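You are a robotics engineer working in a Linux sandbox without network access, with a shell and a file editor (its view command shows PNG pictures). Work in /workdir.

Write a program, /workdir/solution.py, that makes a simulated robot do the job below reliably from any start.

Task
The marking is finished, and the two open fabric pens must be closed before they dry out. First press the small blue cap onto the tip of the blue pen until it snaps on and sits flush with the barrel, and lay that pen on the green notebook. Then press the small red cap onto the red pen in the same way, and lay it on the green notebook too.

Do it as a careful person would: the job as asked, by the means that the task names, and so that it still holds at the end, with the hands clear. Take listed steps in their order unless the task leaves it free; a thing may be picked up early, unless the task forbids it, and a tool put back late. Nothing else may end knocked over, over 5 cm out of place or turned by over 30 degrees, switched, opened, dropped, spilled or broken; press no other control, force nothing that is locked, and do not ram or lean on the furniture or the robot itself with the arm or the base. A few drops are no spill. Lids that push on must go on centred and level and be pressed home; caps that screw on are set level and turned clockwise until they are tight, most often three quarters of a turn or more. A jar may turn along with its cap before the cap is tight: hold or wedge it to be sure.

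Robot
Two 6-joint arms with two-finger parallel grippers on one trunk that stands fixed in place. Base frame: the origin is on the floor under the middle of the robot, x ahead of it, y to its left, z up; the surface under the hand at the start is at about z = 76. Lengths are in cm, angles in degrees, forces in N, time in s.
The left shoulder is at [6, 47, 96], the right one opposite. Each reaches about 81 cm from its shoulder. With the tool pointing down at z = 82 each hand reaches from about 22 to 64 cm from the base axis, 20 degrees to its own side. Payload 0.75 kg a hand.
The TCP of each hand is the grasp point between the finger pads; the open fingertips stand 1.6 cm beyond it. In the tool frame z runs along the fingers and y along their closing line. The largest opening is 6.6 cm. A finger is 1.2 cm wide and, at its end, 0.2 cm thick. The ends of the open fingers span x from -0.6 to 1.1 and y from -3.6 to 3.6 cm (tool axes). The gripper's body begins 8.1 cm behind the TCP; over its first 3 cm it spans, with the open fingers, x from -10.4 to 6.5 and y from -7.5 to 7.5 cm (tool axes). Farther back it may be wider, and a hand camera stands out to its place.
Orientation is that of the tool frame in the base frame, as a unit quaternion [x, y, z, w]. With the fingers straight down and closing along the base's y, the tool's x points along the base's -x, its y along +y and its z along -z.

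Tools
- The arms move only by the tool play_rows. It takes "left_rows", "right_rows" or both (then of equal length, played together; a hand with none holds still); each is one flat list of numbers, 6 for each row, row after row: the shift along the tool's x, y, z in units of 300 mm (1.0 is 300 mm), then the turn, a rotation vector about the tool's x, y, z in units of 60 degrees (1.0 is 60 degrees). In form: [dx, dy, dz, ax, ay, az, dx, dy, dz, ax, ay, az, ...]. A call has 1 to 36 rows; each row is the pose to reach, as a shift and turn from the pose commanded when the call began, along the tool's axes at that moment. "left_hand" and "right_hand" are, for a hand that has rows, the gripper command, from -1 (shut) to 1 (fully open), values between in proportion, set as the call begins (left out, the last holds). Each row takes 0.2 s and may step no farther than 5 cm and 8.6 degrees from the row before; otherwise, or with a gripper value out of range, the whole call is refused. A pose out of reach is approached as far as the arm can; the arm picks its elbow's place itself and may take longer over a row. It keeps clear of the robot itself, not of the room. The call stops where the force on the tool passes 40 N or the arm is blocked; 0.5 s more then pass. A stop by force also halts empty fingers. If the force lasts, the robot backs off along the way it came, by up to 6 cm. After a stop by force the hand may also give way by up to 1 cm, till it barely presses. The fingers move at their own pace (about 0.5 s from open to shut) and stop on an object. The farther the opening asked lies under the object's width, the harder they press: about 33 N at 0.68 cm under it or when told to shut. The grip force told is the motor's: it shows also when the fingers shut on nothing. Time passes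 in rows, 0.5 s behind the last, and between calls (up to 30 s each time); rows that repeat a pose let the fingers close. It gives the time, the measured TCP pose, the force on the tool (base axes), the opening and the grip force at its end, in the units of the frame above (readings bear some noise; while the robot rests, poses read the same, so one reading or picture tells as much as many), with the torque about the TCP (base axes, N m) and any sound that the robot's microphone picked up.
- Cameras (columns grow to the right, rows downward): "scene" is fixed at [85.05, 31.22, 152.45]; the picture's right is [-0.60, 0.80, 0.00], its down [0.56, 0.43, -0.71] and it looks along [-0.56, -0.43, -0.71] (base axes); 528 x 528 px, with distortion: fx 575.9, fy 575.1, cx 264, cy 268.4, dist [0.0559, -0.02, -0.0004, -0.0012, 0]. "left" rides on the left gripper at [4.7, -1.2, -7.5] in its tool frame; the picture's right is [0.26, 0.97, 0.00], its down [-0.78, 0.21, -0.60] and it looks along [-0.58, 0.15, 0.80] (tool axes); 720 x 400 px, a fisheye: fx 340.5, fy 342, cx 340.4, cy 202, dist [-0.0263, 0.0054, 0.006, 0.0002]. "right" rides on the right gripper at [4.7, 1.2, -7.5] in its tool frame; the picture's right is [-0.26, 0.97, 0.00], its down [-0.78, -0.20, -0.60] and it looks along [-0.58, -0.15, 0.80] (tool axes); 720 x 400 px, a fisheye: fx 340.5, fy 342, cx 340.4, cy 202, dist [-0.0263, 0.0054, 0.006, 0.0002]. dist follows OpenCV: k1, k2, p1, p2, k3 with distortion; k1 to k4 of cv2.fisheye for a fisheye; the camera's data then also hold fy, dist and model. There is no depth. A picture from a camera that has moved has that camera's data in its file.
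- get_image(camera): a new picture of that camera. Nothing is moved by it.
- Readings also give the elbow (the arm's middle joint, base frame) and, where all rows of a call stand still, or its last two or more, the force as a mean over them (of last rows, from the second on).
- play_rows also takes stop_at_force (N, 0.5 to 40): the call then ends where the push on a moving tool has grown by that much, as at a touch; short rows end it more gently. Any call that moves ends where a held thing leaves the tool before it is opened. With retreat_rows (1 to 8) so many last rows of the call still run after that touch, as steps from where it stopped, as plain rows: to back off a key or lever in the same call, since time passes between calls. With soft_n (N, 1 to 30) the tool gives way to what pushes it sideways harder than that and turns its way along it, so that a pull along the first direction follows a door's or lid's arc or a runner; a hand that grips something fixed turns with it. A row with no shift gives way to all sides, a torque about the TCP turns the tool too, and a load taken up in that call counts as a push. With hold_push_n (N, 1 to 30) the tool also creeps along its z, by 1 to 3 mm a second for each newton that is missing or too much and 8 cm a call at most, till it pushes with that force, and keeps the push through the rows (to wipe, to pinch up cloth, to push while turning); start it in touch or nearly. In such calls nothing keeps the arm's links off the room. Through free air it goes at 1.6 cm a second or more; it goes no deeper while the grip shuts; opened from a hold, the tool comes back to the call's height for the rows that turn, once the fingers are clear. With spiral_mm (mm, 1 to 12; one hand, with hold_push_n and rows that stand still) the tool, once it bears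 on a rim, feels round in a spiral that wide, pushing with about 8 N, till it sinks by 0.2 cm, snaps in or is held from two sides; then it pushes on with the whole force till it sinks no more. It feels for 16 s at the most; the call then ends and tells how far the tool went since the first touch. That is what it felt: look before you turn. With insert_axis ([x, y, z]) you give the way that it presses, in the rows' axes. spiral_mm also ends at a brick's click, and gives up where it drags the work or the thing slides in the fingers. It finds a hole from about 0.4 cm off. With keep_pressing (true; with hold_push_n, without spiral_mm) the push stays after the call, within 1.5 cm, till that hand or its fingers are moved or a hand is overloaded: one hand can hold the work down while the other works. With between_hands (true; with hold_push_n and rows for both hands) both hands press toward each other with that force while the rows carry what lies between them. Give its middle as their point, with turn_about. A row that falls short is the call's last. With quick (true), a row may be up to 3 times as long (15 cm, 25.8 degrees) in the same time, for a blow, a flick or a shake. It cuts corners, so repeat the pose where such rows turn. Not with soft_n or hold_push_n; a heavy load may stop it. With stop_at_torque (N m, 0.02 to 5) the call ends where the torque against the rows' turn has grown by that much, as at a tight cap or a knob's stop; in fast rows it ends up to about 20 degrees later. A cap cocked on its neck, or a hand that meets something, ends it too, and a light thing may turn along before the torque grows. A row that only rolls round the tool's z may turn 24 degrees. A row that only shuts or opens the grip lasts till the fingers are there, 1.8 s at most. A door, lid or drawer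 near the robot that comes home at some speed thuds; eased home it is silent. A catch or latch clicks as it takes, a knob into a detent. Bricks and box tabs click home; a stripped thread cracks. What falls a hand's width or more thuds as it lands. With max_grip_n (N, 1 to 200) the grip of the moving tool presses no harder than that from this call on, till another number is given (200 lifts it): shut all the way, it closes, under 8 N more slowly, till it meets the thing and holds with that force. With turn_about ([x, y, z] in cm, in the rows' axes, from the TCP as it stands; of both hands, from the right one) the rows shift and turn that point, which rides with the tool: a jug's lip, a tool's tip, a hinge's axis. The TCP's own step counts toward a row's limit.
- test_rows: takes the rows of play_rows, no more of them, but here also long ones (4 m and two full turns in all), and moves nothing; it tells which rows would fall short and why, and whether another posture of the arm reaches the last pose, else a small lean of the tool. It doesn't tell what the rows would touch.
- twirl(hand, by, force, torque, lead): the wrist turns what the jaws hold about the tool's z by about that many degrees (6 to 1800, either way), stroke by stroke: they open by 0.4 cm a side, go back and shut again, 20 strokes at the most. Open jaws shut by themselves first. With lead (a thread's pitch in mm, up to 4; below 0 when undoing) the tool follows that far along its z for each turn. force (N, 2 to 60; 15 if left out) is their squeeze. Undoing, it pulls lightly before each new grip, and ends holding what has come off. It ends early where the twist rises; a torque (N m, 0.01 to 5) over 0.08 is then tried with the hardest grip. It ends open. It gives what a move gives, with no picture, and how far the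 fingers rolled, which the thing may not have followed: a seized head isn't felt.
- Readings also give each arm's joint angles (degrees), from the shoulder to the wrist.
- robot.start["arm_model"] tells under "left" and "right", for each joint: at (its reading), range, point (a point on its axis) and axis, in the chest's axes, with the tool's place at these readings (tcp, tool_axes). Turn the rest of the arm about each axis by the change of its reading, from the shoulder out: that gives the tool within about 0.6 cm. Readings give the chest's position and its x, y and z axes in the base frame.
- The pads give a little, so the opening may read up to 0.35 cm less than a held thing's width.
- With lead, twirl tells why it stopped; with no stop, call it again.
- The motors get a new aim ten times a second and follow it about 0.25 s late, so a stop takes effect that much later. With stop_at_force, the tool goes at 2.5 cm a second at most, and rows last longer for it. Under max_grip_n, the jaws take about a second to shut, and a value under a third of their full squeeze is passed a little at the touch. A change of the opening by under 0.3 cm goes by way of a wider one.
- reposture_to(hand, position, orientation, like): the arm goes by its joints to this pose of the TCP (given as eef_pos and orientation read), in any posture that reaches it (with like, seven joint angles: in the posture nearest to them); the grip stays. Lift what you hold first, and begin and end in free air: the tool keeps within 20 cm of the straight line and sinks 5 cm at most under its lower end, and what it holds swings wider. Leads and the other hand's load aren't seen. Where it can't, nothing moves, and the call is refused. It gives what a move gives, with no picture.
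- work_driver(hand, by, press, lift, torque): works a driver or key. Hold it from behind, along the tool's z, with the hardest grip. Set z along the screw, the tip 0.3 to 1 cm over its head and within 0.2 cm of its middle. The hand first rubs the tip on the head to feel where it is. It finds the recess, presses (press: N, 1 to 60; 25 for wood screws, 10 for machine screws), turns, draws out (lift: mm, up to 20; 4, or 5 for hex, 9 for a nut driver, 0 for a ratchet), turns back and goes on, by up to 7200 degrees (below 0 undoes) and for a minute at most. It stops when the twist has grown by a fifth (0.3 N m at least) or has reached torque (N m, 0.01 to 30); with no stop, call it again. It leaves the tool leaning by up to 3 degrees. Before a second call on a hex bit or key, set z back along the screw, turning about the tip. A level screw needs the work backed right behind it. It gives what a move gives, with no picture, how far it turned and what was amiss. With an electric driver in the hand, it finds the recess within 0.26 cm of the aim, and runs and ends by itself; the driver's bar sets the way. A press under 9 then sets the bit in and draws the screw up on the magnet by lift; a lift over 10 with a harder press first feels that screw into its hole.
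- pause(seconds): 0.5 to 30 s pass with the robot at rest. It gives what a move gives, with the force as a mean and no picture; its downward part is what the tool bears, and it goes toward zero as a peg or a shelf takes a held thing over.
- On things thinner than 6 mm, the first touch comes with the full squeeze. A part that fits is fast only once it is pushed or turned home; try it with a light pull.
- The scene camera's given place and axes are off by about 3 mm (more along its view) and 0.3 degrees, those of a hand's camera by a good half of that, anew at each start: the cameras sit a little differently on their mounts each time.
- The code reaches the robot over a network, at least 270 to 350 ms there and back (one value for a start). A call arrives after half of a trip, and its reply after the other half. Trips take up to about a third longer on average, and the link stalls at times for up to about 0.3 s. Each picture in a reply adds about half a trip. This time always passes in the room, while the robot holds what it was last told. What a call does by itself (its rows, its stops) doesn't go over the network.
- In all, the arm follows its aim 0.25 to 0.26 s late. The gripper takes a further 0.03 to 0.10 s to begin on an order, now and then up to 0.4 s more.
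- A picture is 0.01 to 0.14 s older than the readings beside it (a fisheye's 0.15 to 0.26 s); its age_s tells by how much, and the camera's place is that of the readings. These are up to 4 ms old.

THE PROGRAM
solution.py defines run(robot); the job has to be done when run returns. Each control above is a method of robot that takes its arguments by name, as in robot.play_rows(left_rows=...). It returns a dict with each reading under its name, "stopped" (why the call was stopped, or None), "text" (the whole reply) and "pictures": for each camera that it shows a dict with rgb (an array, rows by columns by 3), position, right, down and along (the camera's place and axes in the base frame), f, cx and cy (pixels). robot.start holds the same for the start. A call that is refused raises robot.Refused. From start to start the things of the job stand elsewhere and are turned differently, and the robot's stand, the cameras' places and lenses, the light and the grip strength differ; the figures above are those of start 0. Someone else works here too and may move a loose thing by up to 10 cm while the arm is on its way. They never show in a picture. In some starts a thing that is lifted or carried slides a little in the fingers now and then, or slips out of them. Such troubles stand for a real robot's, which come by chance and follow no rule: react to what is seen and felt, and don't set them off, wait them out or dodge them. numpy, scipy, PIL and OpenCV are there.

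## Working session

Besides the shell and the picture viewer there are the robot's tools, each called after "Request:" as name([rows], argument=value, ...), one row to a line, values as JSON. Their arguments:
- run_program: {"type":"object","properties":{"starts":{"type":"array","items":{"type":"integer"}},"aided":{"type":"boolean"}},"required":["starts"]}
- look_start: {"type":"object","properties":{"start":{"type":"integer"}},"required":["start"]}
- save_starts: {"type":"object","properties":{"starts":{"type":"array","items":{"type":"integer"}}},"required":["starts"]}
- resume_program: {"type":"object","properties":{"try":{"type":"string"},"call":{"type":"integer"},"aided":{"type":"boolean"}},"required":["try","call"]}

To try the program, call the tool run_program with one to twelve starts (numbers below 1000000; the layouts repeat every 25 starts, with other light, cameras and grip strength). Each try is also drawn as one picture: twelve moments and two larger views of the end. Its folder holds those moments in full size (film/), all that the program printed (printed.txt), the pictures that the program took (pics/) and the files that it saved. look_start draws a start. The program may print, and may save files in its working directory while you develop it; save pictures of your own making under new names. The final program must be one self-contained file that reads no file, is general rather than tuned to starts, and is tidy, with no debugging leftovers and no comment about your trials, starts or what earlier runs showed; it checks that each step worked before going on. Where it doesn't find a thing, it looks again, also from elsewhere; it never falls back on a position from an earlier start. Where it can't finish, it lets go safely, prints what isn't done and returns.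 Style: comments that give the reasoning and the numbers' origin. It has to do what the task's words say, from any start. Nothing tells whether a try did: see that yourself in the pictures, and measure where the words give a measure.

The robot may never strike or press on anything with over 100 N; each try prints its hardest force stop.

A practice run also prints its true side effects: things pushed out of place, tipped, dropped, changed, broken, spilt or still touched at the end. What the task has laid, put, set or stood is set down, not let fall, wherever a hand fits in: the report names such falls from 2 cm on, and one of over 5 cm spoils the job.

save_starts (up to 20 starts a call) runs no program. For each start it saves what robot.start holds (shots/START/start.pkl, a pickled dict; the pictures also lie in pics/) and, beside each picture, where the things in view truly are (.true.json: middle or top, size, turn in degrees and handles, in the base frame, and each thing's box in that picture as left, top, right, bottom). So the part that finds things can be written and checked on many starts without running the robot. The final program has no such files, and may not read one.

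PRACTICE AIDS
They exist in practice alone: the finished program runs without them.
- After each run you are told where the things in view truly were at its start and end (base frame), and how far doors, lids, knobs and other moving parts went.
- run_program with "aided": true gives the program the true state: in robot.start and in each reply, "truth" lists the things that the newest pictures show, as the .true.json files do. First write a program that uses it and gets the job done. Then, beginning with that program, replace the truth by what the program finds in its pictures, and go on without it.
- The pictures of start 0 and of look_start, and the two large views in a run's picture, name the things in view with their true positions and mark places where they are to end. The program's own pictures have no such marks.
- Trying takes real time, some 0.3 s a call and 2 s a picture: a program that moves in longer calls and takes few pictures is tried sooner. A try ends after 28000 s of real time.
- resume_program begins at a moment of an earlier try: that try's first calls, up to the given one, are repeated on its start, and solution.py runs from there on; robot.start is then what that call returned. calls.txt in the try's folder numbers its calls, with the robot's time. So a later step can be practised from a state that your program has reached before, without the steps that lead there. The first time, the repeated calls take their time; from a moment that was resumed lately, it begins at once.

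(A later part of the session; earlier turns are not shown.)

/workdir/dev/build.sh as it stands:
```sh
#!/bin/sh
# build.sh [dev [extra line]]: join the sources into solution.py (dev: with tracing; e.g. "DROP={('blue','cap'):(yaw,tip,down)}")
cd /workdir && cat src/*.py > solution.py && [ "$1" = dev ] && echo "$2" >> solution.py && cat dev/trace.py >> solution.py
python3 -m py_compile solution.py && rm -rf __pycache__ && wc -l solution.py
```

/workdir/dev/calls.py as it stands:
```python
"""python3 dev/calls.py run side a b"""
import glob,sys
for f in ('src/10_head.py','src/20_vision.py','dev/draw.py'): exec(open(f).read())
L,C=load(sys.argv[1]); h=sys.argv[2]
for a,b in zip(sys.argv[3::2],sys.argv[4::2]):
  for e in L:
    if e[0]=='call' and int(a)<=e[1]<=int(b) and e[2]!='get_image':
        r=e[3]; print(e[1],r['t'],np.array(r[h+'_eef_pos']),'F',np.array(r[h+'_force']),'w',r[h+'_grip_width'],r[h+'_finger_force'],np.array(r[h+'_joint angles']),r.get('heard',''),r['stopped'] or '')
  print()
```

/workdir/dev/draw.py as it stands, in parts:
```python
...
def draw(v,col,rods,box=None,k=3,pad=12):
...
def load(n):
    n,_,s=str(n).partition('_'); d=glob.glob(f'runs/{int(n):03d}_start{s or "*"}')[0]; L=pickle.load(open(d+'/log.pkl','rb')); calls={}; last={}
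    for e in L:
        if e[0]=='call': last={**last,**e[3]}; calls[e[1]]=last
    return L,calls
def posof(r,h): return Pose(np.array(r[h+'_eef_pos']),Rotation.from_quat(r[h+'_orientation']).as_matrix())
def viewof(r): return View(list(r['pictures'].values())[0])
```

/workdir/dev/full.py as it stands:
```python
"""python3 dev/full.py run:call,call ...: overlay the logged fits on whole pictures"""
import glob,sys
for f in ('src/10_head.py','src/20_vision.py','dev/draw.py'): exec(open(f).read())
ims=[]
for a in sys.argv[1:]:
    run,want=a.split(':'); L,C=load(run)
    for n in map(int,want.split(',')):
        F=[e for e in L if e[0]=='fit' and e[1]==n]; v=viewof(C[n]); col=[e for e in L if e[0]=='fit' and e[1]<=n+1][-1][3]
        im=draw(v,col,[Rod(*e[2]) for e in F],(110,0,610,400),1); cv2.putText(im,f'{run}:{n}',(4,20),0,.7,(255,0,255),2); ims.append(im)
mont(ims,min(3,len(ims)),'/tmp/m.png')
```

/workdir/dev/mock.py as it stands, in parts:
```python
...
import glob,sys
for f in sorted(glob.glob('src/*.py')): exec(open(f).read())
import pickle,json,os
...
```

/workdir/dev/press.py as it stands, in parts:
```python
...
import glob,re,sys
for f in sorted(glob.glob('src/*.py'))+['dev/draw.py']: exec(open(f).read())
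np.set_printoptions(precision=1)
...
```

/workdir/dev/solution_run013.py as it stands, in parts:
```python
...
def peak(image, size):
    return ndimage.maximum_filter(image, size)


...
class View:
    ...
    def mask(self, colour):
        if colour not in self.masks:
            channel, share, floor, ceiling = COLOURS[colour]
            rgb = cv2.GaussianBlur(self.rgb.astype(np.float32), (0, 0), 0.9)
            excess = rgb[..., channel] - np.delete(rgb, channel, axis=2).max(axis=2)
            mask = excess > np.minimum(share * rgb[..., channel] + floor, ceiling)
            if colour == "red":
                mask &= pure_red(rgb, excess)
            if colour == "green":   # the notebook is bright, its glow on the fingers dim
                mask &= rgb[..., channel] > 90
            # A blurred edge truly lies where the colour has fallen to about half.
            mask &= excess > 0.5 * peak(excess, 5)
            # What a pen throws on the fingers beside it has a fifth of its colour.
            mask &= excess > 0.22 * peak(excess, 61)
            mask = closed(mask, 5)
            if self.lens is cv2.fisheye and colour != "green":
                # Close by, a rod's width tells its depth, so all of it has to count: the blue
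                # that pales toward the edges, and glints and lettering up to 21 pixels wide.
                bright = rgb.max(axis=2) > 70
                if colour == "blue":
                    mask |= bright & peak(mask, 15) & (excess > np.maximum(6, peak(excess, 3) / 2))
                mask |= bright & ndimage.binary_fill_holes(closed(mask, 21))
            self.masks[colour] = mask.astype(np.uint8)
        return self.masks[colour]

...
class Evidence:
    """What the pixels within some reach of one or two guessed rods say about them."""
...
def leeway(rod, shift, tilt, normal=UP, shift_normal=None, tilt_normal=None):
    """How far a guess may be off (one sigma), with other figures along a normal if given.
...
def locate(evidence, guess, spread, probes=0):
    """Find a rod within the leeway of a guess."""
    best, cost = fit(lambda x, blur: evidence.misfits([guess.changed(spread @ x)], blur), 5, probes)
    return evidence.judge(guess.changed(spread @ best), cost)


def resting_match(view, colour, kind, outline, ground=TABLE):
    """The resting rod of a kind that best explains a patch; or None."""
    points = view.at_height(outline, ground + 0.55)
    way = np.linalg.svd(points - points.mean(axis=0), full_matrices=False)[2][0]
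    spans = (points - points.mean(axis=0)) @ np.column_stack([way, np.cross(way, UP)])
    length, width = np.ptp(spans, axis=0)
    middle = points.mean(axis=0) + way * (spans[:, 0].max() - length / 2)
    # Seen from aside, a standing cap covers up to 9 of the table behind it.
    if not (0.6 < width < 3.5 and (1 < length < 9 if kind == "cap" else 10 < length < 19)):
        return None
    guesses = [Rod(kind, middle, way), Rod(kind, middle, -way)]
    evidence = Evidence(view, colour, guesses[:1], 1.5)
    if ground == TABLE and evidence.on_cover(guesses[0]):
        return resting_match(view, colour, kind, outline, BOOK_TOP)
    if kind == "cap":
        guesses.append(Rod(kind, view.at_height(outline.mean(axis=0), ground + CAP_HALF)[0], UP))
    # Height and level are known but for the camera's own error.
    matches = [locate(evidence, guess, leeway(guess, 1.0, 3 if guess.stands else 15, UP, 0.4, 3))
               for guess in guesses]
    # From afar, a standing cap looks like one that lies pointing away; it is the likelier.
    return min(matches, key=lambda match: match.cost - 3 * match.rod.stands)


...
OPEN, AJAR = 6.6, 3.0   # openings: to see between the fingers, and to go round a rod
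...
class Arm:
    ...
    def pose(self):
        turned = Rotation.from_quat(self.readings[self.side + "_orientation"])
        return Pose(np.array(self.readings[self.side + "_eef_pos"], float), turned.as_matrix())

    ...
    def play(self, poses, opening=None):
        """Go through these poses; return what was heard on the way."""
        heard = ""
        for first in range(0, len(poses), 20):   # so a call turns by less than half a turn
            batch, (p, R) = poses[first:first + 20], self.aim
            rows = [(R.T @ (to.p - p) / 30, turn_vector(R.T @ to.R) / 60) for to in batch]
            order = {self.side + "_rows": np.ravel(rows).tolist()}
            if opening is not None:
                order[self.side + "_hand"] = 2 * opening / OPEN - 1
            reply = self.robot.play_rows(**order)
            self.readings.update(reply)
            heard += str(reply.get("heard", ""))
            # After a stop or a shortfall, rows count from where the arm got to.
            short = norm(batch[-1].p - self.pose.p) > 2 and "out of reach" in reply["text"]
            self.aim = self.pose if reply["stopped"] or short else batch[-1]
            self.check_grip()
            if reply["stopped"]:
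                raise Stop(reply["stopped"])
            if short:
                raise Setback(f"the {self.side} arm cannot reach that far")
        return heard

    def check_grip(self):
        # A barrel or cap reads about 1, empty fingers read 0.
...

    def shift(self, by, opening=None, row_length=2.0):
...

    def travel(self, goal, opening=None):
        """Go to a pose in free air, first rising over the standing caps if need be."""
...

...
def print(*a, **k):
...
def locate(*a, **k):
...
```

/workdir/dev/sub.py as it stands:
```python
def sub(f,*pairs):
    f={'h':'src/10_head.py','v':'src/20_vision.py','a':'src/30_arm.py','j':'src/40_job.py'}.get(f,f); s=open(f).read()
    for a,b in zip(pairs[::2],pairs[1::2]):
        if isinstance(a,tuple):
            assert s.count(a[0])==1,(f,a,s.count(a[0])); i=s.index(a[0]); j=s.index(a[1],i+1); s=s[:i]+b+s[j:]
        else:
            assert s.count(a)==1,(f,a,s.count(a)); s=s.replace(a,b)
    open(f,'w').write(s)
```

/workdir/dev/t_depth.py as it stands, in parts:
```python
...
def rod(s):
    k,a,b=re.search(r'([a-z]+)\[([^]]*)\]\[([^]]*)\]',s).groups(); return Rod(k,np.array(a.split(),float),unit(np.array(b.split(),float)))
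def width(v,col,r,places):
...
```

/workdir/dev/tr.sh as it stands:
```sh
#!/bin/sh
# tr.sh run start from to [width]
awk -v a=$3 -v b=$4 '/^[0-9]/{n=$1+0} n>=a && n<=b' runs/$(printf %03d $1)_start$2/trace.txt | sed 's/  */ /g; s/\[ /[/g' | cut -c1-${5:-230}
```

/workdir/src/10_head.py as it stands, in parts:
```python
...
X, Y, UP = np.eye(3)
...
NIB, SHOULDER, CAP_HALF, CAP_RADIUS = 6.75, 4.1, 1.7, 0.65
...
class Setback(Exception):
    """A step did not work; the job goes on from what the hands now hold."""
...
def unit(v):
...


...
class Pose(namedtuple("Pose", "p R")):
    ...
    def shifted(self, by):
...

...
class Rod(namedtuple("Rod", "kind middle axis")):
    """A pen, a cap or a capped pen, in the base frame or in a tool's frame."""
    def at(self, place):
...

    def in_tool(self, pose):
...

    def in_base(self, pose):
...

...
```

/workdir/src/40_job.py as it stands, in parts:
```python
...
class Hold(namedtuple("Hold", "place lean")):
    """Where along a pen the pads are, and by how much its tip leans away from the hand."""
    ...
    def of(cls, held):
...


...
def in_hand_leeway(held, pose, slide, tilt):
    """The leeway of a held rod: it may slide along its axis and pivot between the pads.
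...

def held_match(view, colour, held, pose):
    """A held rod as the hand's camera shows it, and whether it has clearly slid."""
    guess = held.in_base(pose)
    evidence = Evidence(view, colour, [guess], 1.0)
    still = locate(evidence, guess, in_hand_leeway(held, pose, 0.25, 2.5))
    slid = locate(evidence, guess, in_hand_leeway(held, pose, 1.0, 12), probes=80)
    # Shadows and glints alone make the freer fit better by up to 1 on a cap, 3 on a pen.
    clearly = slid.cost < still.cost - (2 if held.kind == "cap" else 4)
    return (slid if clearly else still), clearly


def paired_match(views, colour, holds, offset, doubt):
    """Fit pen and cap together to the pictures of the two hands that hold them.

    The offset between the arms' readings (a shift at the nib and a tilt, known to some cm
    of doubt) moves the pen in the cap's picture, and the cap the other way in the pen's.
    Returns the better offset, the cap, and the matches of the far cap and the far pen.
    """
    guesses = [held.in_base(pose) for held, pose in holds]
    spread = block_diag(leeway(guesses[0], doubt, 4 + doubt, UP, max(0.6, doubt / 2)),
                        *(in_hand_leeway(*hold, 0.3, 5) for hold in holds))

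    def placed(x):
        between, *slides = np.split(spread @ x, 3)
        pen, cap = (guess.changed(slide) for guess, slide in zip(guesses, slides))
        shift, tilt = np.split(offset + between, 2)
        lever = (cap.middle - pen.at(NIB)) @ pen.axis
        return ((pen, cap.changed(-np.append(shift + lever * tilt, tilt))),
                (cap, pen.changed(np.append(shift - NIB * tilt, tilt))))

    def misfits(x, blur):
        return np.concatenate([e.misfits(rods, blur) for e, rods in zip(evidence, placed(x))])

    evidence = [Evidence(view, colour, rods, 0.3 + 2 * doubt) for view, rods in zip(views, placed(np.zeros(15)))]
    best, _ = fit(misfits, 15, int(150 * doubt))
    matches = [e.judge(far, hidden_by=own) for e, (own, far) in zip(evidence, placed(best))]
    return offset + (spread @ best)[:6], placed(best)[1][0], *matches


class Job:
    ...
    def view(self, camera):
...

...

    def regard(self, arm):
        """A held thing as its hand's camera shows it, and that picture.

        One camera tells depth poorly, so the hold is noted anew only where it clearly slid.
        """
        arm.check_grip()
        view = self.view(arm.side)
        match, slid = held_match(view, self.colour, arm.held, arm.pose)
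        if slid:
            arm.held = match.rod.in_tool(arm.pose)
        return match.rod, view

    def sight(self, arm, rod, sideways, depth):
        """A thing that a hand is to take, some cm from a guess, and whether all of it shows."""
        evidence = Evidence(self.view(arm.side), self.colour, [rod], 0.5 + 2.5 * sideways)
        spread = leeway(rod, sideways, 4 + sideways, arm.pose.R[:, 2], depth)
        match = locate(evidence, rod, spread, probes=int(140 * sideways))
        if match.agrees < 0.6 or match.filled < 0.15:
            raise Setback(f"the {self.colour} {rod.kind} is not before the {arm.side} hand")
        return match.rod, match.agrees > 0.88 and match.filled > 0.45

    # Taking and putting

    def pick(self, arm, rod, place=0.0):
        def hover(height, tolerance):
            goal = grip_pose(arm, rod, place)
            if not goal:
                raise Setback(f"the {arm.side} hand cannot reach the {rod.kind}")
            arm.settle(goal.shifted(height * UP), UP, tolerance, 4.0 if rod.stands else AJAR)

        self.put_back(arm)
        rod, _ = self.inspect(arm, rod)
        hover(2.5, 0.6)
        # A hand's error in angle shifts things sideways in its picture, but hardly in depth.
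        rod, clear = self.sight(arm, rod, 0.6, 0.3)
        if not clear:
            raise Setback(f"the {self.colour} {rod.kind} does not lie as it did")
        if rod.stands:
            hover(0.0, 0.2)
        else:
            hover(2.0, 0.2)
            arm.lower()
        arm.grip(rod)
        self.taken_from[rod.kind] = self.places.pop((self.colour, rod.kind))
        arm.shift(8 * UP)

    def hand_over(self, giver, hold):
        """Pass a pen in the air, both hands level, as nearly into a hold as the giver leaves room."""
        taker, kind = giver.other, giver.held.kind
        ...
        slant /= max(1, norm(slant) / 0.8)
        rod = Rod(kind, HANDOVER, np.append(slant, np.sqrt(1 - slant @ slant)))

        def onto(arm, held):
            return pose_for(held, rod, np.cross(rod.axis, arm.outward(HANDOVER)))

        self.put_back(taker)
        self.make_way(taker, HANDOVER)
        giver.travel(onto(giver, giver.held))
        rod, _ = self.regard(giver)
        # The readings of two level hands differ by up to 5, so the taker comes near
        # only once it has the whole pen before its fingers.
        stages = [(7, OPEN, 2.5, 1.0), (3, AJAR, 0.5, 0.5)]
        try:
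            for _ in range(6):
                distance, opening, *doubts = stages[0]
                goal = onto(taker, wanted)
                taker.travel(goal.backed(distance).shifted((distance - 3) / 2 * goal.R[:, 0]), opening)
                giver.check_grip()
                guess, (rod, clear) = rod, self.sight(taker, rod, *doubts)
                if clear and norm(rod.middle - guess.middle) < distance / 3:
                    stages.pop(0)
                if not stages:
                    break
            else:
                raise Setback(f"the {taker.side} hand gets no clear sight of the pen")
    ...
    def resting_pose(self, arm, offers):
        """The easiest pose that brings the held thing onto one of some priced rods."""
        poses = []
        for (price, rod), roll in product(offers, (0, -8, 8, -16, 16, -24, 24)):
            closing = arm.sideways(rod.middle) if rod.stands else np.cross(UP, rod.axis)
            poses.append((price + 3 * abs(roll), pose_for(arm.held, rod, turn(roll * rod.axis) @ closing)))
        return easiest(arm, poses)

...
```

```bash
cd /workdir && cat > /tmp/ed.py <<'EOF'
exec(open('dev/sub.py').read())
sub('j',('def held_match','def paired_match'),'''def held_match(view, colour, held, pose):
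    """A held rod as the hand's camera shows it, and whether it has clearly slid."""
    def attempt(slid_by, slide, tilt, probes):
        guess = held._replace(middle=held.at(slid_by))
        match = locate(evidence, guess.in_base(pose), in_hand_leeway(guess, pose, slide, tilt), probes)
        return match._replace(cost=match.cost + abs(slid_by))

    evidence = Evidence(view, colour, [held.in_base(pose)], 1.0)
    still = attempt(0, 0.25, 2.5, 0)
    # A pen that was moved just before the fingers shut may be held anywhere.
    slides = [by for by in range(-9, 12, 3) if abs(Hold.of(held).place - by) < NIB] if held.kind != "cap" else [0]
    slid = min((attempt(by, 1.0, 12, 80) for by in slides), key=lambda match: match.cost)
    # Shadows and glints alone make the freer fit better by up to 1 on a cap, 3 on a pen.
    clearly = slid.cost < still.cost - (2 if held.kind == "cap" else 4)
    return (slid if clearly else still), clearly


''',('    def sight(self','    # Taking and putting'),'''    def sight(self, arm, rod, sideways, depth):
        """A thing that a hand is to take, some cm from a guess; whether all of it shows; the eye."""
        evidence = Evidence(self.view(arm.side), self.colour, [rod], 0.5 + 2.5 * sideways)
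        spread = leeway(rod, sideways, 4 + sideways, arm.pose.R[:, 2], depth, 6 * depth)
        match = locate(evidence, rod, spread, probes=int(140 * sideways))
        if match.agrees < 0.6 or match.filled < 0.15:
            raise Setback(f"the {self.colour} {rod.kind} is not before the {arm.side} hand")
        # Either may be low alone: the one by reflections, the other by fingers and shade.
        return match.rod, 3 * match.agrees + match.filled > 3.45, evidence.eye

    def close_in(self, arm, pen, grasp):
        """Bring a hand to 3 before its grasp on the pen in the other; return the pen as it saw it."""
        def look(distance, aside, opening, *doubts):
            goal = grasp(pen)
            arm.travel(goal.shifted(goal.R @ [(distance - 3) / 2, aside, -distance]), opening)
            arm.other.check_grip()
            return self.sight(arm, pen, *doubts)

        for _ in range(5):
            # The readings of two level hands differ by up to 5, so the hand comes near
            # only once it has the whole pen before its fingers.
            guess, (pen, clear, _) = pen, look(7, 0, OPEN, 2.5, 1.0)
            if not clear or norm(pen.middle - guess.middle) > 2.5:
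                continue
            # Shade or lettering eats the barrel's edges, so that it looks up to 2 farther
            # than it is. Two looks from side to side tell its depth to 0.2.
            pens, clears, eyes = zip(*(look(7, aside, OPEN, 0.6, 0.8) for aside in (-2, 2)))
            if all(clears):
                pen = triangulated(pens, eyes)
                guess, (pen, clear, _) = pen, look(3, 0, AJAR, 0.5, 0.04)
                if clear and norm(pen.middle - guess.middle) < 1:
                    return pen
        raise Setback(f"the {arm.side} hand gets no clear sight of the pen")

''',('        # The readings of two level hands differ by up to 5, so the taker','            goal = onto(taker, wanted)\n            taker.settle'),'''        try:
            rod = self.close_in(taker, rod, lambda rod: onto(taker, wanted, rod))
''','''            goal = onto(taker, wanted)
''','''            goal = onto(taker, wanted, rod)
''','def onto(arm, held):','def onto(arm, held, rod):','onto(giver, giver.held)','onto(giver, giver.held, rod)',
'rod, clear = self.sight(arm, rod, 0.6, 0.3)','rod, clear, _ = self.sight(arm, rod, 0.6, 0.3)',
'''np.cross(UP, rod.axis)
            poses.append''','''np.cross(rod.axis, UP) * arm.held.axis[0]
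            poses.append''')
sub('v','def resting_match(','''def triangulated(rods, eyes):
    """One rod from two sightings: each gives the plane through its eye and the axis."""
    normals = [np.cross(rod.axis, rod.middle - eye) for rod, eye in zip(rods, eyes)]
    axis = unit(np.cross(*normals))
    axis *= np.sign(axis @ rods[0].axis)
    ray = rods[0].at(NIB) - eyes[0]
    nib = eyes[0] + ray * ((eyes[1] - eyes[0]) @ normals[1]) / (ray @ normals[1])
    return Rod(rods[0].kind, nib - NIB * axis, axis)


def resting_match(''')
sub('a','''            self.check_grip()
            if reply["stopped"]:
''','''            if reply["stopped"]:
                self.other.aim = self.other.pose
            self.check_grip()
            if reply["stopped"]:
''')
EOF
python3 /tmp/ed.py; dev/build.sh dev; V=1 python3 dev/mock.py 3:3 2>&1 | sed 's/  */ /g; s/\[ /[/g' | cut -c1-200 | grep -i "sight\|Trying\|OK\|FAIL\|EVENT\|error\|line"; grep -h "!!.*stopped" runs/01*/trace.txt | sed 's/.*!! [0-9]* //; s/row [0-9]*/row/' | sort | uniq -c
```

```text
1360 solution.py
1 1 0s find_book -> None [53.05 -21.08 76.85] [21.17 15.63]
5 5 7s sight left pen[41.29 8.76 76.29][0.05 1. 0.01] 0.60 0.30 -> [pen[41.27 8.88 76.2 ][0.05 1. 0.01], True, [42.43 6.14 86.47]] a1.00 f1.00
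19 19 27s sight right cap[37.05 -11.96 77.56][-0.01 -0.01 1. ] 0.60 0.30 -> [cap[37.06 -11.96 77.55][-0.01 -0. 1. ], True, [33.29 -14.43 88.43]] a1.00 f1.00
21 EVENT drop 16 right ('blue', 'cap')
22 Trying again: the right hand has lost what it held.
28 28 40s sight right cap[34.83 -13.87 76.34][0.91 -0.41 -0. ] 0.60 0.30 -> [cap[34.8 -13.87 76.35][0.91 -0.41 0.01], True, [31.1 -10.9 87.31]] a1.00 f1.00
43 EVENT slide 32 right ('blue', 'cap')
58 Trying again: the nib has not gone into the cap.
80 80 131s sight right cap[34.49 -13.68 76.42][0.87 -0.5 0. ] 0.60 0.30 -> [cap[34.49 -13.69 76.4 ][0.87 -0.5 0.01], True, [31.07 -10.35 87.39]] a1.00 f0.95
121 121 194s sight right capped[37.03 0.03 96. ][0.3 0.21 0.93] 2.50 1.00 -> [capped[36.89 0.36 95.88][0.3 0.2 0.93], True, [26.45 -11.86 88.33]] a1.00 f1.00
123 123 196s sight right capped[36.89 0.36 95.88][0.3 0.2 0.93] 0.60 0.80 -> [capped[37.03 0.61 95.98][0.3 0.18 0.94], True, [27.92 -12.5 87.78]] a1.00 f1.00
125 125 198s sight right capped[36.89 0.36 95.88][0.3 0.2 0.93] 0.60 0.80 -> [capped[37.11 0.51 95.94][0.29 0.19 0.94], True, [24.62 -10.33 88.38]] a1.00 f1.00
127 127 200s sight right capped[36.77 0.21 95.79][0.31 0.2 0.93] 0.50 0.04 -> [capped[36.77 0.22 95.75][0.31 0.2 0.93], True, [28.58 -8.44 90.08]] a1.00 f1.00
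151 151 238s lies_on_book right -> True 
156 156 248s sight left pen[33.3 8.79 76.29][0.05 1. 0. ] 0.60 0.30 -> [pen[33.27 8.84 76.21][0.05 1. 0.01], True, [34.44 6.16 87.16]] a1.00 f1.00
172 172 273s sight right cap[31.05 -11.94 77.53][-0.01 -0.01 1. ] 0.60 0.30 -> [cap[31.06 -11.96 77.52][-0. -0. 1.], True, [27.58 -14.79 89.1 ]] a1.00 f1.00
182 EVENT drop 138 right ('red', 'cap')
185 Trying again: the right hand has lost what it held.
192 192 306s sight right cap[25.81 -18.64 76.38][0.1 0.99 -0. ] 0.60 0.30 -> [cap[25.81 -18.63 76.35][0.09 1. 0.01], True, [24.17 -23.12 87.35]] a1.00 f1.00
224 Trying again: the nib has not gone into the cap.
248 248 399s sight right cap[25.83 -18.51 76.38][-0. 1. 0.02] 0.60 0.30 -> [cap[25.83 -18.5 76.36][-0. 1. 0.03], True, [24.67 -23.14 87.35]] a1.00 f0.95
289 289 462s sight right capped[37.04 0.05 96.05][0.3 0.21 0.93] 2.50 1.00 -> [capped[36.88 0.32 95.91][0.31 0.2 0.93], True, [26.45 -11.84 88.38]] a1.00 f0.99
291 291 464s sight right capped[36.88 0.32 95.91][0.31 0.2 0.93] 0.60 0.80 -> [capped[37.04 0.6 96.01][0.3 0.18 0.94], True, [27.9 -12.57 87.87]] a1.00 f1.00
293 293 466s sight right capped[36.88 0.32 95.91][0.31 0.2 0.93] 0.60 0.80 -> [capped[37.12 0.51 95.99][0.29 0.19 0.94], True, [24.6 -10.39 88.48]] a1.00 f1.00
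295 295 468s sight right capped[36.78 0.2 95.81][0.31 0.2 0.93] 0.50 0.04 -> [capped[36.78 0.21 95.76][0.31 0.2 0.93], True, [28.58 -8.45 90.11]] a1.00 f1.00
319 319 506s lies_on_book right -> True 
321 321 508s lies_on_book right -> True 
321 Both pens are capped and lie on the notebook.
323 OK t 512 calls 245 pics 78 [3.2, 3.3]
      1 ['heard: thud', 'stopped in row (right hand): the held thing left the tool; the commanded pose is now the measured one']
      5 ['stopped in row (right hand): the force on the tool passed its limit at 40 N (the readings are from after the stop) (hand on the other arm); the commanded pose is now the measured one']
      3 ['stopped in row (right hand): the force on the tool passed its limit at 40 N (the readings are from after the stop); the commanded pose is now the measured one']
      1 ['stopped in row (right hand): the held thing left the tool; the commanded pose is now the measured one']
      1 ['stops so far: 1, the hardest at 40 N', 'stopped in row (right hand): the force on the tool passed its limit at 40 N (the readings are from after the stop); the commanded pose is now the measured one']
```

```bash
cd /workdir && cat dev/draw.py; cat > dev/t_held.py <<'EOF'
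"""python3 dev/t_held.py pattern: redo the in-hand fits; print those that slid then or now"""
import glob,re,sys,time
for f in sorted(glob.glob('src/*.py'))+['dev/draw.py']: exec(open(f).read())
def rod(s):
    k,a,b=re.search(r'([a-z]+)\[([^]]*)\]\[([^]]*)\]',s).groups(); return Rod(k,np.array(a.split(),float),unit(np.array(b.split(),float)))
for d in sorted(glob.glob('runs/'+sys.argv[1])):
    run=d[5:].replace('start',''); L,C=load(run)
    for l in open(d+'/trace.txt'):
        if 'held_match' in l:
            n=int(l.split()[0]); side=list(C[n]['pictures'])[0]; col=[e for e in L if e[0]=='fit' and e[1]==n][0][3]; h=rod(l); P=posof(C[n],side); t=time.time()
            m,s=held_match(viewof(C[n]),col,h,P)
            if s or 'True' in l: r=m.rod.in_tool(P); print(run,n,h.kind,np.array(Hold.of(h)),'was',np.array(Hold.of(rod(l.split('->')[1]))),'True' in l,'now',np.array(Hold.of(r)),s,f'{m.agrees:.2f} {m.filled:.2f} {time.time()-t:.1f}s')
EOF
python3 dev/t_held.py '013*' > /tmp/a.txt & python3 dev/t_held.py '016*'; wait; cat /tmp/a.txt
```

```text
import sys; sys.path.insert(0,'dev'); from mont import mont
import pickle,json,time,glob
np.set_printoptions(precision=2,suppress=True,linewidth=160)
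def draw(v,col,rods,box=None,k=3,pad=12):
    H,W=v.rgb.shape[:2]
    if box is None:
        uv=np.vstack([v.project(r.spine()) for r in rods]); pad+=int(.7*v.f/min(np.linalg.norm(r.middle-v.eye) for r in rods))
        box=[*(uv.min(0)-pad),*(uv.max(0)+pad)]
    x0,y0,x1,y1=[int(np.clip(b,l,m)) for b,l,m in zip(box,(0,0,20,20),(W-20,H-20,W,H))]
    im=cv2.resize(v.rgb[y0:y1,x0:x1,::-1],None,fx=k,fy=k,interpolation=cv2.INTER_CUBIC)
    yy,xx=np.mgrid[:im.shape[0],:im.shape[1]]; px=np.c_[(xx.ravel()+.5)/k-.5+x0,(yy.ravel()+.5)/k-.5+y0]; rays=v.rays(px)
    for r in rods:
        m=((clearance(v.eye,rays,r)<0)&~((r.kind=='cap' and (v.eye-r.at(-1.7))@r.axis<0)&(clearance(v.eye,rays,r,[MOUTH])<-.02))).reshape(im.shape[:2]).astype(np.uint8)
        cv2.drawContours(im,cv2.findContours(m,cv2.RETR_LIST,cv2.CHAIN_APPROX_NONE)[0],-1,(0,255,255),1)
    for o in v.outlines(col):
        for p in o[::2]:
            x,y=((p-[x0,y0]+.5)*k).astype(int)
            if 0<=x<im.shape[1] and 0<=y<im.shape[0]: im[y,x]=(0,255,0) if col!='green' else (255,0,255)
    return im

def shows(v,p): return np.all((p>1)&(p<np.array(v.rgb.shape[1::-1])-2),axis=1)
def strip(v,col,rods,label,k=1.5):
    uv=np.vstack([v.project(r.spine()) for r in rods]); cx=int(np.clip(np.median(uv[shows(v,uv),0]) if shows(v,uv).any() else 360,80,640))
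    im=draw(v,col,rods,(cx-80,0,cx+80,400),k=k); cv2.putText(im,label,(4,20),0,.7,(255,0,255),2); return im
def load(n):
    n,_,s=str(n).partition('_'); d=glob.glob(f'runs/{int(n):03d}_start{s or "*"}')[0]; L=pickle.load(open(d+'/log.pkl','rb')); calls={}; last={}
    for e in L:
        if e[0]=='call': last={**last,**e[3]}; calls[e[1]]=last
    return L,calls
def posof(r,h): return Pose(np.array(r[h+'_eef_pos']),Rotation.from_quat(r[h+'_orientation']).as_matrix())
def viewof(r): return View(list(r['pictures'].values())[0])
016_18 55 capped [1.7 0. ] was [ 1.51 -2.29] False now [-4.37 -2.48] True 0.99 0.70 1.0s
016_20 46 pen [ 1.75 -1.15] was [ 1.22 -6.34] True now [ 1.23 -6.19] True 0.99 0.82 1.1s
016_20 75 capped [ 1.22 -6.34] was [ 1.92 -4.  ] True now [ 1.81 -2.92] True 1.00 0.89 0.9s
016_22 68 pen [-1.63 -0.57] was [-1.62  5.71] True now [-1.61  5.61] True 1.00 0.90 1.2s
016_24 18 pen [  1.7  -11.53] was [-0.55 -8.05] True now [-4.13  3.57] True 1.00 0.99 1.2s
016_24 22 pen [-0.55 -8.05] was [-0.65 -9.18] False now [-4.23  4.95] True 1.00 0.87 1.4s
016_24 33 pen [-0.55 -8.05] was [-0.64 -9.18] False now [-4.26  4.35] True 1.00 0.88 1.3s
016_24 36 pen [-0.55 -8.05] was [-0.63 -9.18] False now [-4.24  4.29] True 1.00 0.88 1.3s
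016_24 49 pen [-0.55 -8.05] was [-0.65 -9.18] False now [-4.27  4.93] True 1.00 0.88 1.4s
016_24 52 pen [-0.55 -8.05] was [-0.63 -9.18] False now [-4.23  4.33] True 1.00 0.87 1.5s
016_24 61 pen [-0.55 -8.05] was [-0.65 -9.18] False now [-4.27  4.37] True 1.00 0.88 1.4s
016_24 64 pen [-0.55 -8.05] was [-0.65 -9.18] False now [-4.28  4.46] True 1.00 0.88 1.3s
016_24 75 pen [-0.55 -8.05] was [-0.64 -9.18] False now [-4.25  4.19] True 1.00 0.88 1.3s
016_24 78 pen [-0.55 -8.05] was [-0.64 -9.18] False now [-4.25  4.3 ] True 1.00 0.88 1.3s
016_24 87 pen [-0.55 -8.05] was [-0.65 -9.18] False now [-4.24  4.32] True 1.00 0.88 1.2s
016_24 90 pen [-0.55 -8.05] was [-0.64 -9.18] False now [-4.24  4.56] True 1.00 0.89 1.4s
016_24 99 pen [-0.55 -8.05] was [-0.64 -9.18] False now [-4.18  3.86] True 1.00 0.89 1.4s
016_24 102 pen [-0.55 -8.05] was [-0.64 -9.18] False now [-4.2   4.05] True 1.00 0.89 1.4s
016_24 111 pen [-0.55 -8.05] was [-0.72 -9.74] False now [-4.21  4.69] True 1.00 0.91 1.3s
016_24 114 pen [-0.55 -8.05] was [-0.72 -9.74] False now [-4.2   4.65] True 1.00 0.92 1.3s
016_24 134 pen [-3.19  2.29] was [-1.67 12.65] True now [-1.66 12.37] True 1.00 0.72 1.2s
013_12 182 capped [1.78 1.72] was [ 2.52 -5.71] True now [1.87 0.21] False 1.00 0.84 0.8s
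013_13 35 cap [  0.71 -88.85] was [  0.97 -73.19] True now [  1.06 -73.45] True 0.96 0.82 0.2s
013_13 136 cap [  0.63 -89.43] was [  0.97 -73.74] True now [  1.06 -74.19] True 0.94 0.88 0.3s
013_14 73 pen [1.69 1.15] was [3.04 9.74] True now [3.13 8.59] True 1.00 0.81 1.1s
013_14 144 cap [  0.71 -88.85] was [  0.8  -66.27] True now [  0.87 -65.78] True 0.97 0.78 0.2s
013_14 155 cap [  0.8  -66.27] was [  0.97 -79.03] True now [  1.02 -79.83] True 1.00 0.48 0.2s
013_14 263 cap [  0.5  -89.43] was [  0.57 -69.58] True now [  0.63 -70.02] True 0.94 0.81 0.3s
013_15 66 capped [1.72 1.72] was [ 2.66 -7.48] True now [ 1.81 -0.12] False 0.99 0.82 0.9s
013_5 75 pen [-4.71 52.33] was [-5.96 48.65] True now [-6.09 49.33] True 0.99 0.51 1.2s
013_5 222 cap [  0.48 -89.43] was [  0.85 -76.66] True now [  0.93 -76.8 ] True 0.94 0.84 0.2s
013_8 38 cap [  0.48 -88.28] was [  0.67 -87.71] False now [  0.97 -86.32] True 0.98 0.87 0.2s
```

```bash
cd /workdir && cat > /tmp/t.py <<'EOF'
import glob,re,sys,time
for f in sorted(glob.glob('src/*.py'))+['dev/draw.py']: exec(open(f).read())
def rod(s):
    k,a,b=re.search(r'([a-z]+)\[([^]]*)\]\[([^]]*)\]',s).groups(); return Rod(k,np.array(a.split(),float),unit(np.array(b.split(),float)))
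_l=locate; LAST=[]
def locate(*a,**k): LAST.append(_l(*a,**k)); return LAST[-1]
for d in sorted(glob.glob('runs/'+sys.argv[1])):
    run=d[5:].replace('start',''); L,C=load(run); fresh=False
    for l in open(d+'/trace.txt'):
        if ' lower ' in l: fresh=True
        if 'held_match' in l:
            n=int(l.split()[0]); side=list(C[n]['pictures'])[0]; col=[e for e in L if e[0]=='fit' and e[1]==n][0][3]; h=rod(l); P=posof(C[n],side); t=time.time()
            if h.kind!='cap' and (fresh or (run,n)==('016_18',55)):
                LAST.clear(); m,s=held_match(viewof(C[n]),col,h,P)
                print(run,n,col,f'{LAST[0].filled:.2f}',' '.join(f'{Hold.of(x.rod.in_tool(P)).place:.1f}:{x.cost-LAST[0].cost:.0f}' for x in LAST))
            fresh=False
EOF
python3 /tmp/t.py '013*' > /tmp/a.txt & python3 /tmp/t.py '016*'; wait; cat /tmp/a.txt;  python3 dev/full.py 016_18:55 016_20:46 013_5:75
```

```text
016_10 16 blue 1.00 1.8:0 1.8:10 1.7:-0 0.2:6 -2.3:18
016_10 109 red 1.00 1.7:0 1.8:10 1.7:-0 0.4:7 -2.4:19
016_14 18 blue 0.98 1.8:0 2.2:7 1.8:-0 0.1:4 -2.1:13
016_14 116 red 0.99 1.6:0 1.8:8 1.8:-0 0.1:7 -2.2:15
016_16 18 blue 0.99 1.9:0 2.2:7 2.0:-0 0.5:6 -2.1:19
016_16 109 red 0.97 1.9:0 2.1:6 2.0:-0 0.4:8 -2.2:17
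016_18 19 blue 0.96 1.6:0 1.8:10 1.4:-0 0.2:3 -2.2:13
016_18 55 blue 0.55 1.5:0 1.8:6 1.3:-2 -0.2:1 -4.4:-13
016_18 107 red 0.99 1.7:0 1.8:9 1.6:-0 0.3:4 -2.1:14
016_19 17 blue 1.00 1.7:0 1.7:9 1.4:-1 0.1:5 -2.1:19
016_19 124 red 1.00 1.8:0 1.9:9 1.7:-0 0.3:6 -2.0:16
016_20 33 blue 1.00 1.8:0 1.9:8 1.7:-0 -0.2:6 -2.2:17
016_20 127 red 0.99 1.9:0 2.1:8 2.0:-0 0.3:5 -2.2:15
016_21 16 blue 0.98 1.9:0 2.0:9 1.8:-0 0.2:5 -2.3:17
016_21 107 red 1.00 1.6:0 1.6:10 1.6:-1 0.2:5 -2.4:16
016_22 26 blue 0.94 -1.7:0 -0.0:46 -1.2:8 -1.9:-0 -2.4:5
016_23 26 blue 0.97 1.9:0 2.0:8 2.0:-0 0.4:7 -2.4:16
016_23 118 red 1.00 1.8:0 1.9:9 1.8:-0 -0.0:6 -2.4:15
016_24 18 blue 0.69 1.2:0 1.0:8 -0.5:-20 -1.9:-31 -4.1:-48
013_10 18 blue 0.94 1.9:0 2.2:6 2.1:-1 0.3:4 -2.2:12
013_11 20 blue 0.95 1.6:0 1.9:8 1.6:-0 0.1:5 -2.2:13
013_11 112 red 0.95 1.6:0 1.7:9 1.5:-1 0.3:4 -2.2:12
013_12 21 blue 0.90 1.9:0 2.2:5 2.1:-0 0.2:4 -2.2:12
013_12 131 red 0.97 1.8:0 1.9:6 1.9:-1 0.2:6 -2.2:13
013_13 20 blue 0.95 1.6:0 1.9:8 1.7:-0 0.1:5 -2.3:14
013_13 123 red 0.97 1.7:0 2.0:8 1.7:-0 0.6:6 -2.4:15
013_14 20 blue 0.93 1.8:0 2.4:4 2.2:-1 0.1:5 -2.1:14
013_14 103 blue 0.86 3.0:0 3.2:6 3.1:-1 2.1:6 -1.7:18 -3.9:64
013_14 251 red 0.91 1.9:0 2.4:2 2.3:-1 0.5:6 -2.1:14
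013_15 20 blue 0.94 1.9:0 2.3:5 2.1:-1 0.2:6 -2.1:16
013_15 116 red 0.95 1.9:0 2.3:5 2.1:-1 0.3:6 -2.2:14
013_16 22 blue 0.93 1.8:0 2.2:4 2.0:-1 0.2:4 -2.1:13
013_16 121 red 0.90 1.9:0 2.3:3 2.1:-1 0.8:5 -2.1:12
013_17 22 blue 0.97 1.7:0 1.9:8 1.7:-0 0.0:5 -2.4:13
013_17 130 red 0.97 1.6:0 1.8:9 1.6:-0 0.0:6 -2.4:15
013_5 71 blue 0.47 -4.8:0 3.4:7 -0.3:10 -4.4:6 -5.3:-3
013_5 194 red 0.81 -1.6:0 1.4:14 0.6:1 -2.1:-2 -2.2:3
013_8 24 blue 0.91 1.8:0 2.2:5 2.0:-1 0.1:5 -2.2:12
013_8 123 red 0.93 1.8:0 2.1:4 2.1:-1 0.1:6 -2.2:15
```

View /tmp/m.png

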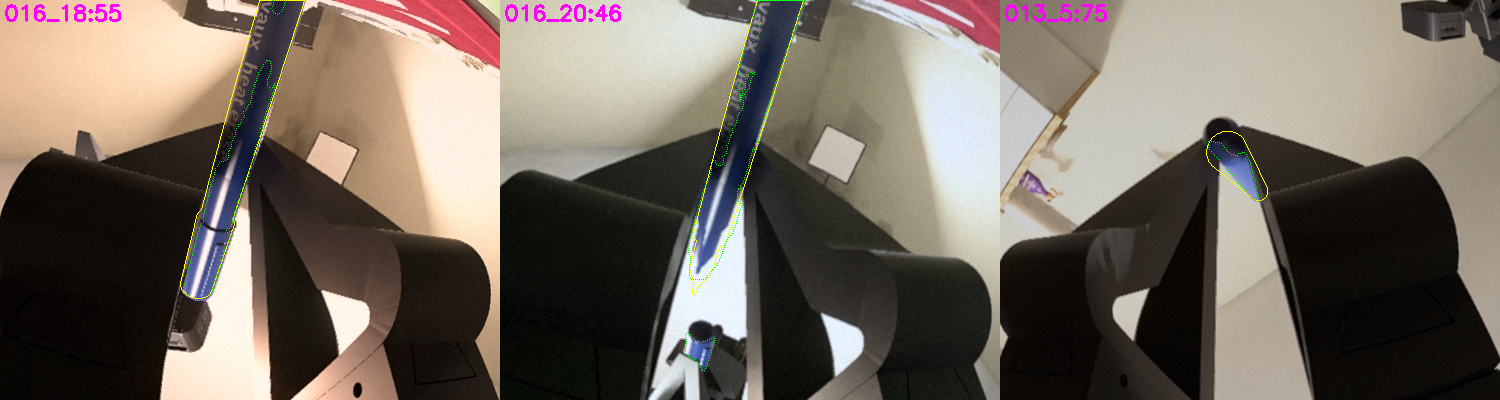

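```bash
cd /workdir && cat > /tmp/ed.py <<'EOF'
exec(open('dev/sub.py').read())
sub('j','def held_match(view, colour, held, pose):','def held_match(view, colour, held, pose, slides):',
('    # A pen that was moved just before','    slid = min('),'',
'def regard(self, arm):','def regard(self, arm, slides=(0,)):',
'arm.held, arm.pose)\n        if slid','arm.held, arm.pose, slides)\n        if slid',
'''        arm.shift(8 * UP)
''','''        arm.shift(8 * UP)
        if rod.kind != "cap":   # one that was moved at the last moment may be held anywhere
            self.regard(arm, [by for by in range(-9, 12, 3) if abs(Hold.of(arm.held).place - by) < NIB])
''')
sub('v','''                    mask |= bright & peak(mask, 15) & (excess > np.maximum(6, peak(excess, 3) / 2))
''','''                    pale, near = bright & (excess > np.maximum(6, peak(excess, 3) / 2)), peak(mask, 15)
                    bluish_wall = peak(ndimage.binary_opening(pale & ~near), 17)
                    mask |= pale & near & ~bluish_wall
''')
sub('dev/t_held.py','col,h,P)','col,h,P,(0,))')
EOF
python3 /tmp/ed.py; python3 dev/t_held.py '013*' > /tmp/a.txt & python3 dev/t_held.py '016*' | grep -v _24; wait; grep -v " cap " /tmp/a.txt;  python3 dev/full.py 016_20:46,75 016_22:35 016_21:34 016_23:41 013_8:38 2>&1 | tail -1
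```

```text
016_20 46 pen [ 1.75 -1.15] was [ 1.22 -6.34] True now [ 1.8  -0.58] False 0.99 0.73 0.4s
016_20 75 capped [ 1.22 -6.34] was [ 1.92 -4.  ] True now [ 1.86 -3.36] True 1.00 0.89 0.3s
016_22 68 pen [-1.63 -0.57] was [-1.62  5.71] True now [-1.61  5.61] True 1.00 0.90 0.5s
013_12 182 capped [1.78 1.72] was [ 2.52 -5.71] True now [1.87 0.21] False 1.00 0.84 0.4s
013_14 73 pen [1.69 1.15] was [3.04 9.74] True now [3.13 8.59] True 1.00 0.81 0.4s
013_15 66 capped [1.72 1.72] was [ 2.66 -7.48] True now [1.84 3.03] False 1.00 0.81 0.4s
013_5 75 pen [-4.71 52.33] was [-5.96 48.65] True now [-6.09 49.33] True 0.99 0.51 0.5s
IndexError: list index out of range
```

View /tmp/m.png

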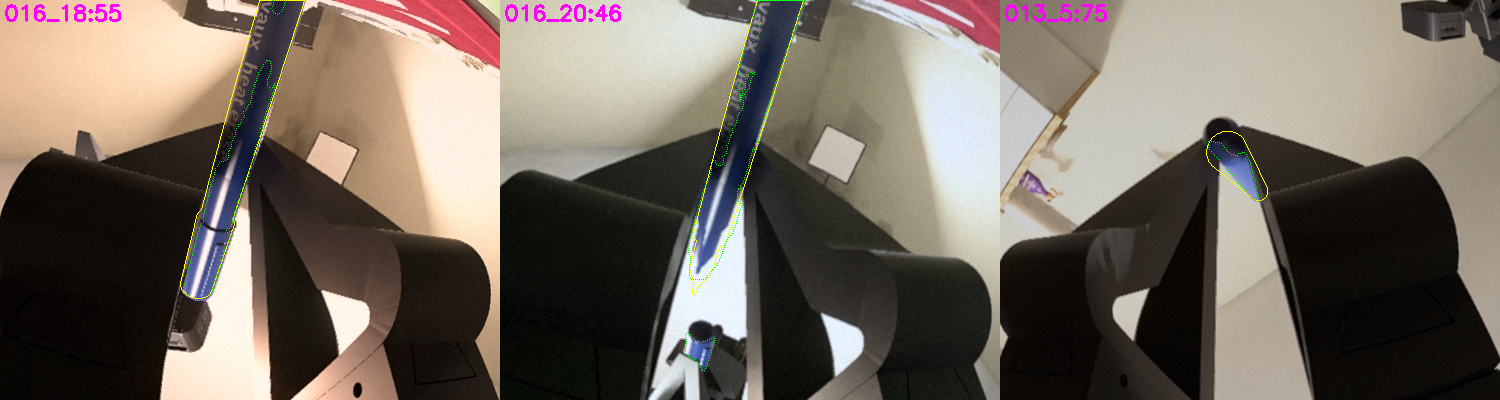

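```bash
cd /workdir && python3 dev/calls.py 016_21 right 158 176; dev/tr.sh 16 21 150 176; for r in 011_9 012_10; do grep -h -A1 "passed its limit" runs/${r%_*}_start${r#*_}/trace.txt | cut -c1-150; done
```

```text
159 281.3 [ 49.47 -19.1   86.97] F [-14.8 -10.5   0.1] w 0.87 32.5 [34.1 26.2  0.  92.9 -5.7 41.1 14.6]  
162 284.4 [ 49.65 -19.    86.18] F [-4.1 -1.4  4.8] w 0.87 32.6 [34.1 27.3  0.  92.7 -5.8 40.2 14.8]  
163 286.6 [ 49.89 -18.93  81.46] F [-4.  -2.1  5. ] w 0.87 33.8 [34.  32.6  0.  93.9 -6.7 33.8 15.8]  
164 287.8 [ 50.   -18.88  80.83] F [1.6 1.7 5.7] w 0.87 33.3 [34.  33.4  0.  93.9 -6.9 32.7 16. ]  
165 289.2 [ 50.01 -18.88  80.4 ] F [0.8 0.5 5.9] w 0.87 33.3 [34.  34.   0.  94.  -7.  32.1 16.1]  
166 290.7 [ 50.   -18.89  80.15] F [1.2 1.2 5.7] w 0.87 33.2 [34.  34.3  0.  94.  -7.  31.8 16.2]  
167 292.2 [ 50.03 -18.86  79.9 ] F [1.8 0.6 5.7] w 0.87 33.0 [34.  34.6  0.  94.1 -7.1 31.4 16.3]  
168 293.7 [ 49.99 -18.9   79.54] F [-1.  -0.3  5.4] w 0.87 32.7 [34.  35.   0.  94.1 -7.1 31.1 16.4]  
169 295.4 [ 50.02 -18.89  79.15] F [-1.9 -0.6  5.8] w 0.87 33.6 [34.  35.4  0.  94.1 -7.2 30.6 16.5]  
170 297.2 [ 50.14 -18.86  79.14] F [3.9 3.1 2. ] w 0.87 32.8 [34.  35.5  0.  94.1 -7.4 30.1 16.9]  stopped in row 3 (right hand): the force on the tool passed its limit at 40 N (the readings are from after the stop); the commanded pose is now the measured one
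171 298.4 [ 49.94 -18.93  79.17] F [ 3.5  2.8 -1.6] w 0.87 33.1 [34.  35.4  0.  94.1 -7.2 30.9 16.6]  
172 299.4 [ 49.83 -19.02  79.14] F [ 7.4  5.9 -2.9] w 0.87 33.2 [34.  35.3  0.  94.1 -7.1 31.4 16.6]  
173 300.6 [ 49.8  -19.02  79.41] F [ 6.4  4.3 -2.6] w 0.87 32.9 [34.  35.   0.  94.1 -6.9 31.7 16.3]  
174 302.3 [ 49.72 -19.04  79.42] F [ 0.9  2.5 -8.6] w 1.65 0.0 [34.  35.   0.  94.1 -6.7 32.1 16.1]  
175 304.0 [ 49.78 -19.05  85.25] F [-1.6 -0.8 -9.3] w 2.97 0.1 [34.  28.9  0.  91.7 -5.6 40.8 14.6]  
176 305.9 [ 46.99 -20.09  85.55] F [-15.1  -9.5  -0.3] w 6.55 0.0 [33.3 33.3  0.  80.9  0.  65.2 10.2]  

151 262s sight right capped[36.23 -0.2 94.69][0.28 0.24 0.93] 0.50 0.50 -> [capped[36.33 -0.09 94.72][0.28 0.23 0.93], True] a1.00 f0.94
152 265s settle right P[35.52 -1.04 93.33]z[0.55 0.84 -0. ]x[-0.09 0.06 -0.99] -> None at [35.37 -1.3 93.31] lead [0.12 0.1 -0.38]
153 267s grip right capped[36.33 -0.09 94.72][0.28 0.23 0.93] -> None held capped[-1.5 0. 1.41][-0.94 0. 0.34] w0.87
157 276s hand_over left [-1.70, 20] -> None 
 TRUE [('red fab', [36.0, 0.0, 95.0], -57.0, 23), ('pen cap', [37.9, 1.2, 100.3], -87.0, 23)]
158 276s held_match view158 capped[-1.5 0. 1.41][-0.94 0. 0.34] -> [capped[-1.6 0.18 1.37][-0.94 -0.02 0.33] a0.98 f1.00 c63.2, False] gain 0.2
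158 276s laying_pose right -> P[49.69 -19.21 78.76]z[0.32 0.13 -0.94]x[-0.86 -0.37 -0.34] 
 TRUE [('red fab', [51.4, -18.3, 86.5], -70.0, 90), ('pen cap', [56.8, -16.3, 86.5], -70.0, 90)]
160 281s held_match view160 capped[-1.5 0. 1.41][-0.94 0. 0.34] -> [capped[-1.56 0.12 1.41][-0.95 -0.01 0.32] a1.00 f0.95 c49.2, False] gain 0.3
161 281s laying_pose right -> P[49.69 -19.21 78.76]z[0.32 0.13 -0.94]x[-0.86 -0.37 -0.34] 
163 287s settle right P[49.69 -19.21 81.26]z[0.32 0.13 -0.94]x[-0.86 -0.37 -0.34] -> None at [49.89 -18.93 81.46] lead [-0.08 -0.18 -0.59]
 !! 170 ['stopped in row 3 (right hand): the force on the tool passed its limit at 40 N (the readings are from after the stop); the commanded pose is now the measured one']
170 297s lower right -> True at [50.14 -18.86 79.14] lead [-0.08 -0.18 -0.59]
175 304s set_down right P[49.69 -19.21 78.76]z[0.32 0.13 -0.94]x[-0.86 -0.37 -0.34] -> None 
 TRUE [('blue fa', [51.6, -22.3, 77.9], -69.0, 89), ('noteboo', [51.6, -20.8, 76.7], 98.0, 0), ('red fab', [51.6, -18.2, 77.9], -70.0, 89), ('pen cap', [57.0, -20.2, 78.0], -70.0, 89), ('pen cap', [57.0, -16.2, 78.0], -70.0, 89)]
   !! 87 ['stops so far: 1, the hardest at 40 N', 'stopped in row 1 (right hand): the force on the tool passed its limit at 40 N (the readings are fro
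87 145s lower right RAISED Setback('the right arm stopped: stopped in row 1 (right hand): the force on the tool passed its limit at 40 N (the readings
Trying again: the right arm stopped: stopped in row 1 (right hand): the force on the tool passed its limit at 40 N (the readings are from after the st
87 145s laying_pose  right -> P[ 46.27 -14.88  78.59]z[ 0.33 -0.1  -0.94]x[-0.9   0.27 -0.35] 
   !! 88 ['stopped in row 2 (right hand): the force on the tool passed its limit at 40 N (the readings are from after the stop); the commanded pose is
88 145s lower right RAISED Setback('the right arm stopped: stopped in row 2 (right hand): the force on the tool passed its limit at 40 N (the readings
88 145s set_down  right P[ 54.27 -22.74  78.58]z[ 0.32  0.13 -0.94]x[-0.86 -0.37 -0.34] RAISED Setback('the right arm stopped: stopped in row 2 (right
Trying again: the right arm stopped: stopped in row 2 (right hand): the force on the tool passed its limit at 40 N (the readings are from after the st
      TRUE [('blue fa', [56.4, -21.3, 79.0], -71.0, 89), ('noteboo', [55.7, -20.6, 76.7], 98.0, 0), ('pen cap', [61.8, -19.4, 79.1], -71.0, 89)]
--
   !! 103 ['stopped in row 2 (right hand): the force on the tool passed its limit at 40 N (the readings are from after the stop); the commanded pose i
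103 166s lower right RAISED Setback('the right arm stopped: stopped in row 2 (right hand): the force on the tool passed its limit at 40 N (the reading
103 166s set_down  right P[ 54.27 -22.74  78.58]z[ 0.32  0.13 -0.94]x[-0.86 -0.37 -0.34] RAISED Setback('the right arm stopped: stopped in row 2 (righ
Trying again: the right arm stopped: stopped in row 2 (right hand): the force on the tool passed its limit at 40 N (the readings are from after the st
      TRUE [('blue fa', [56.4, -21.6, 79.0], -71.0, 89), ('noteboo', [55.7, -20.5, 76.7], 98.0, 0), ('pen cap', [61.9, -19.7, 79.1], -72.0, 89)]
```

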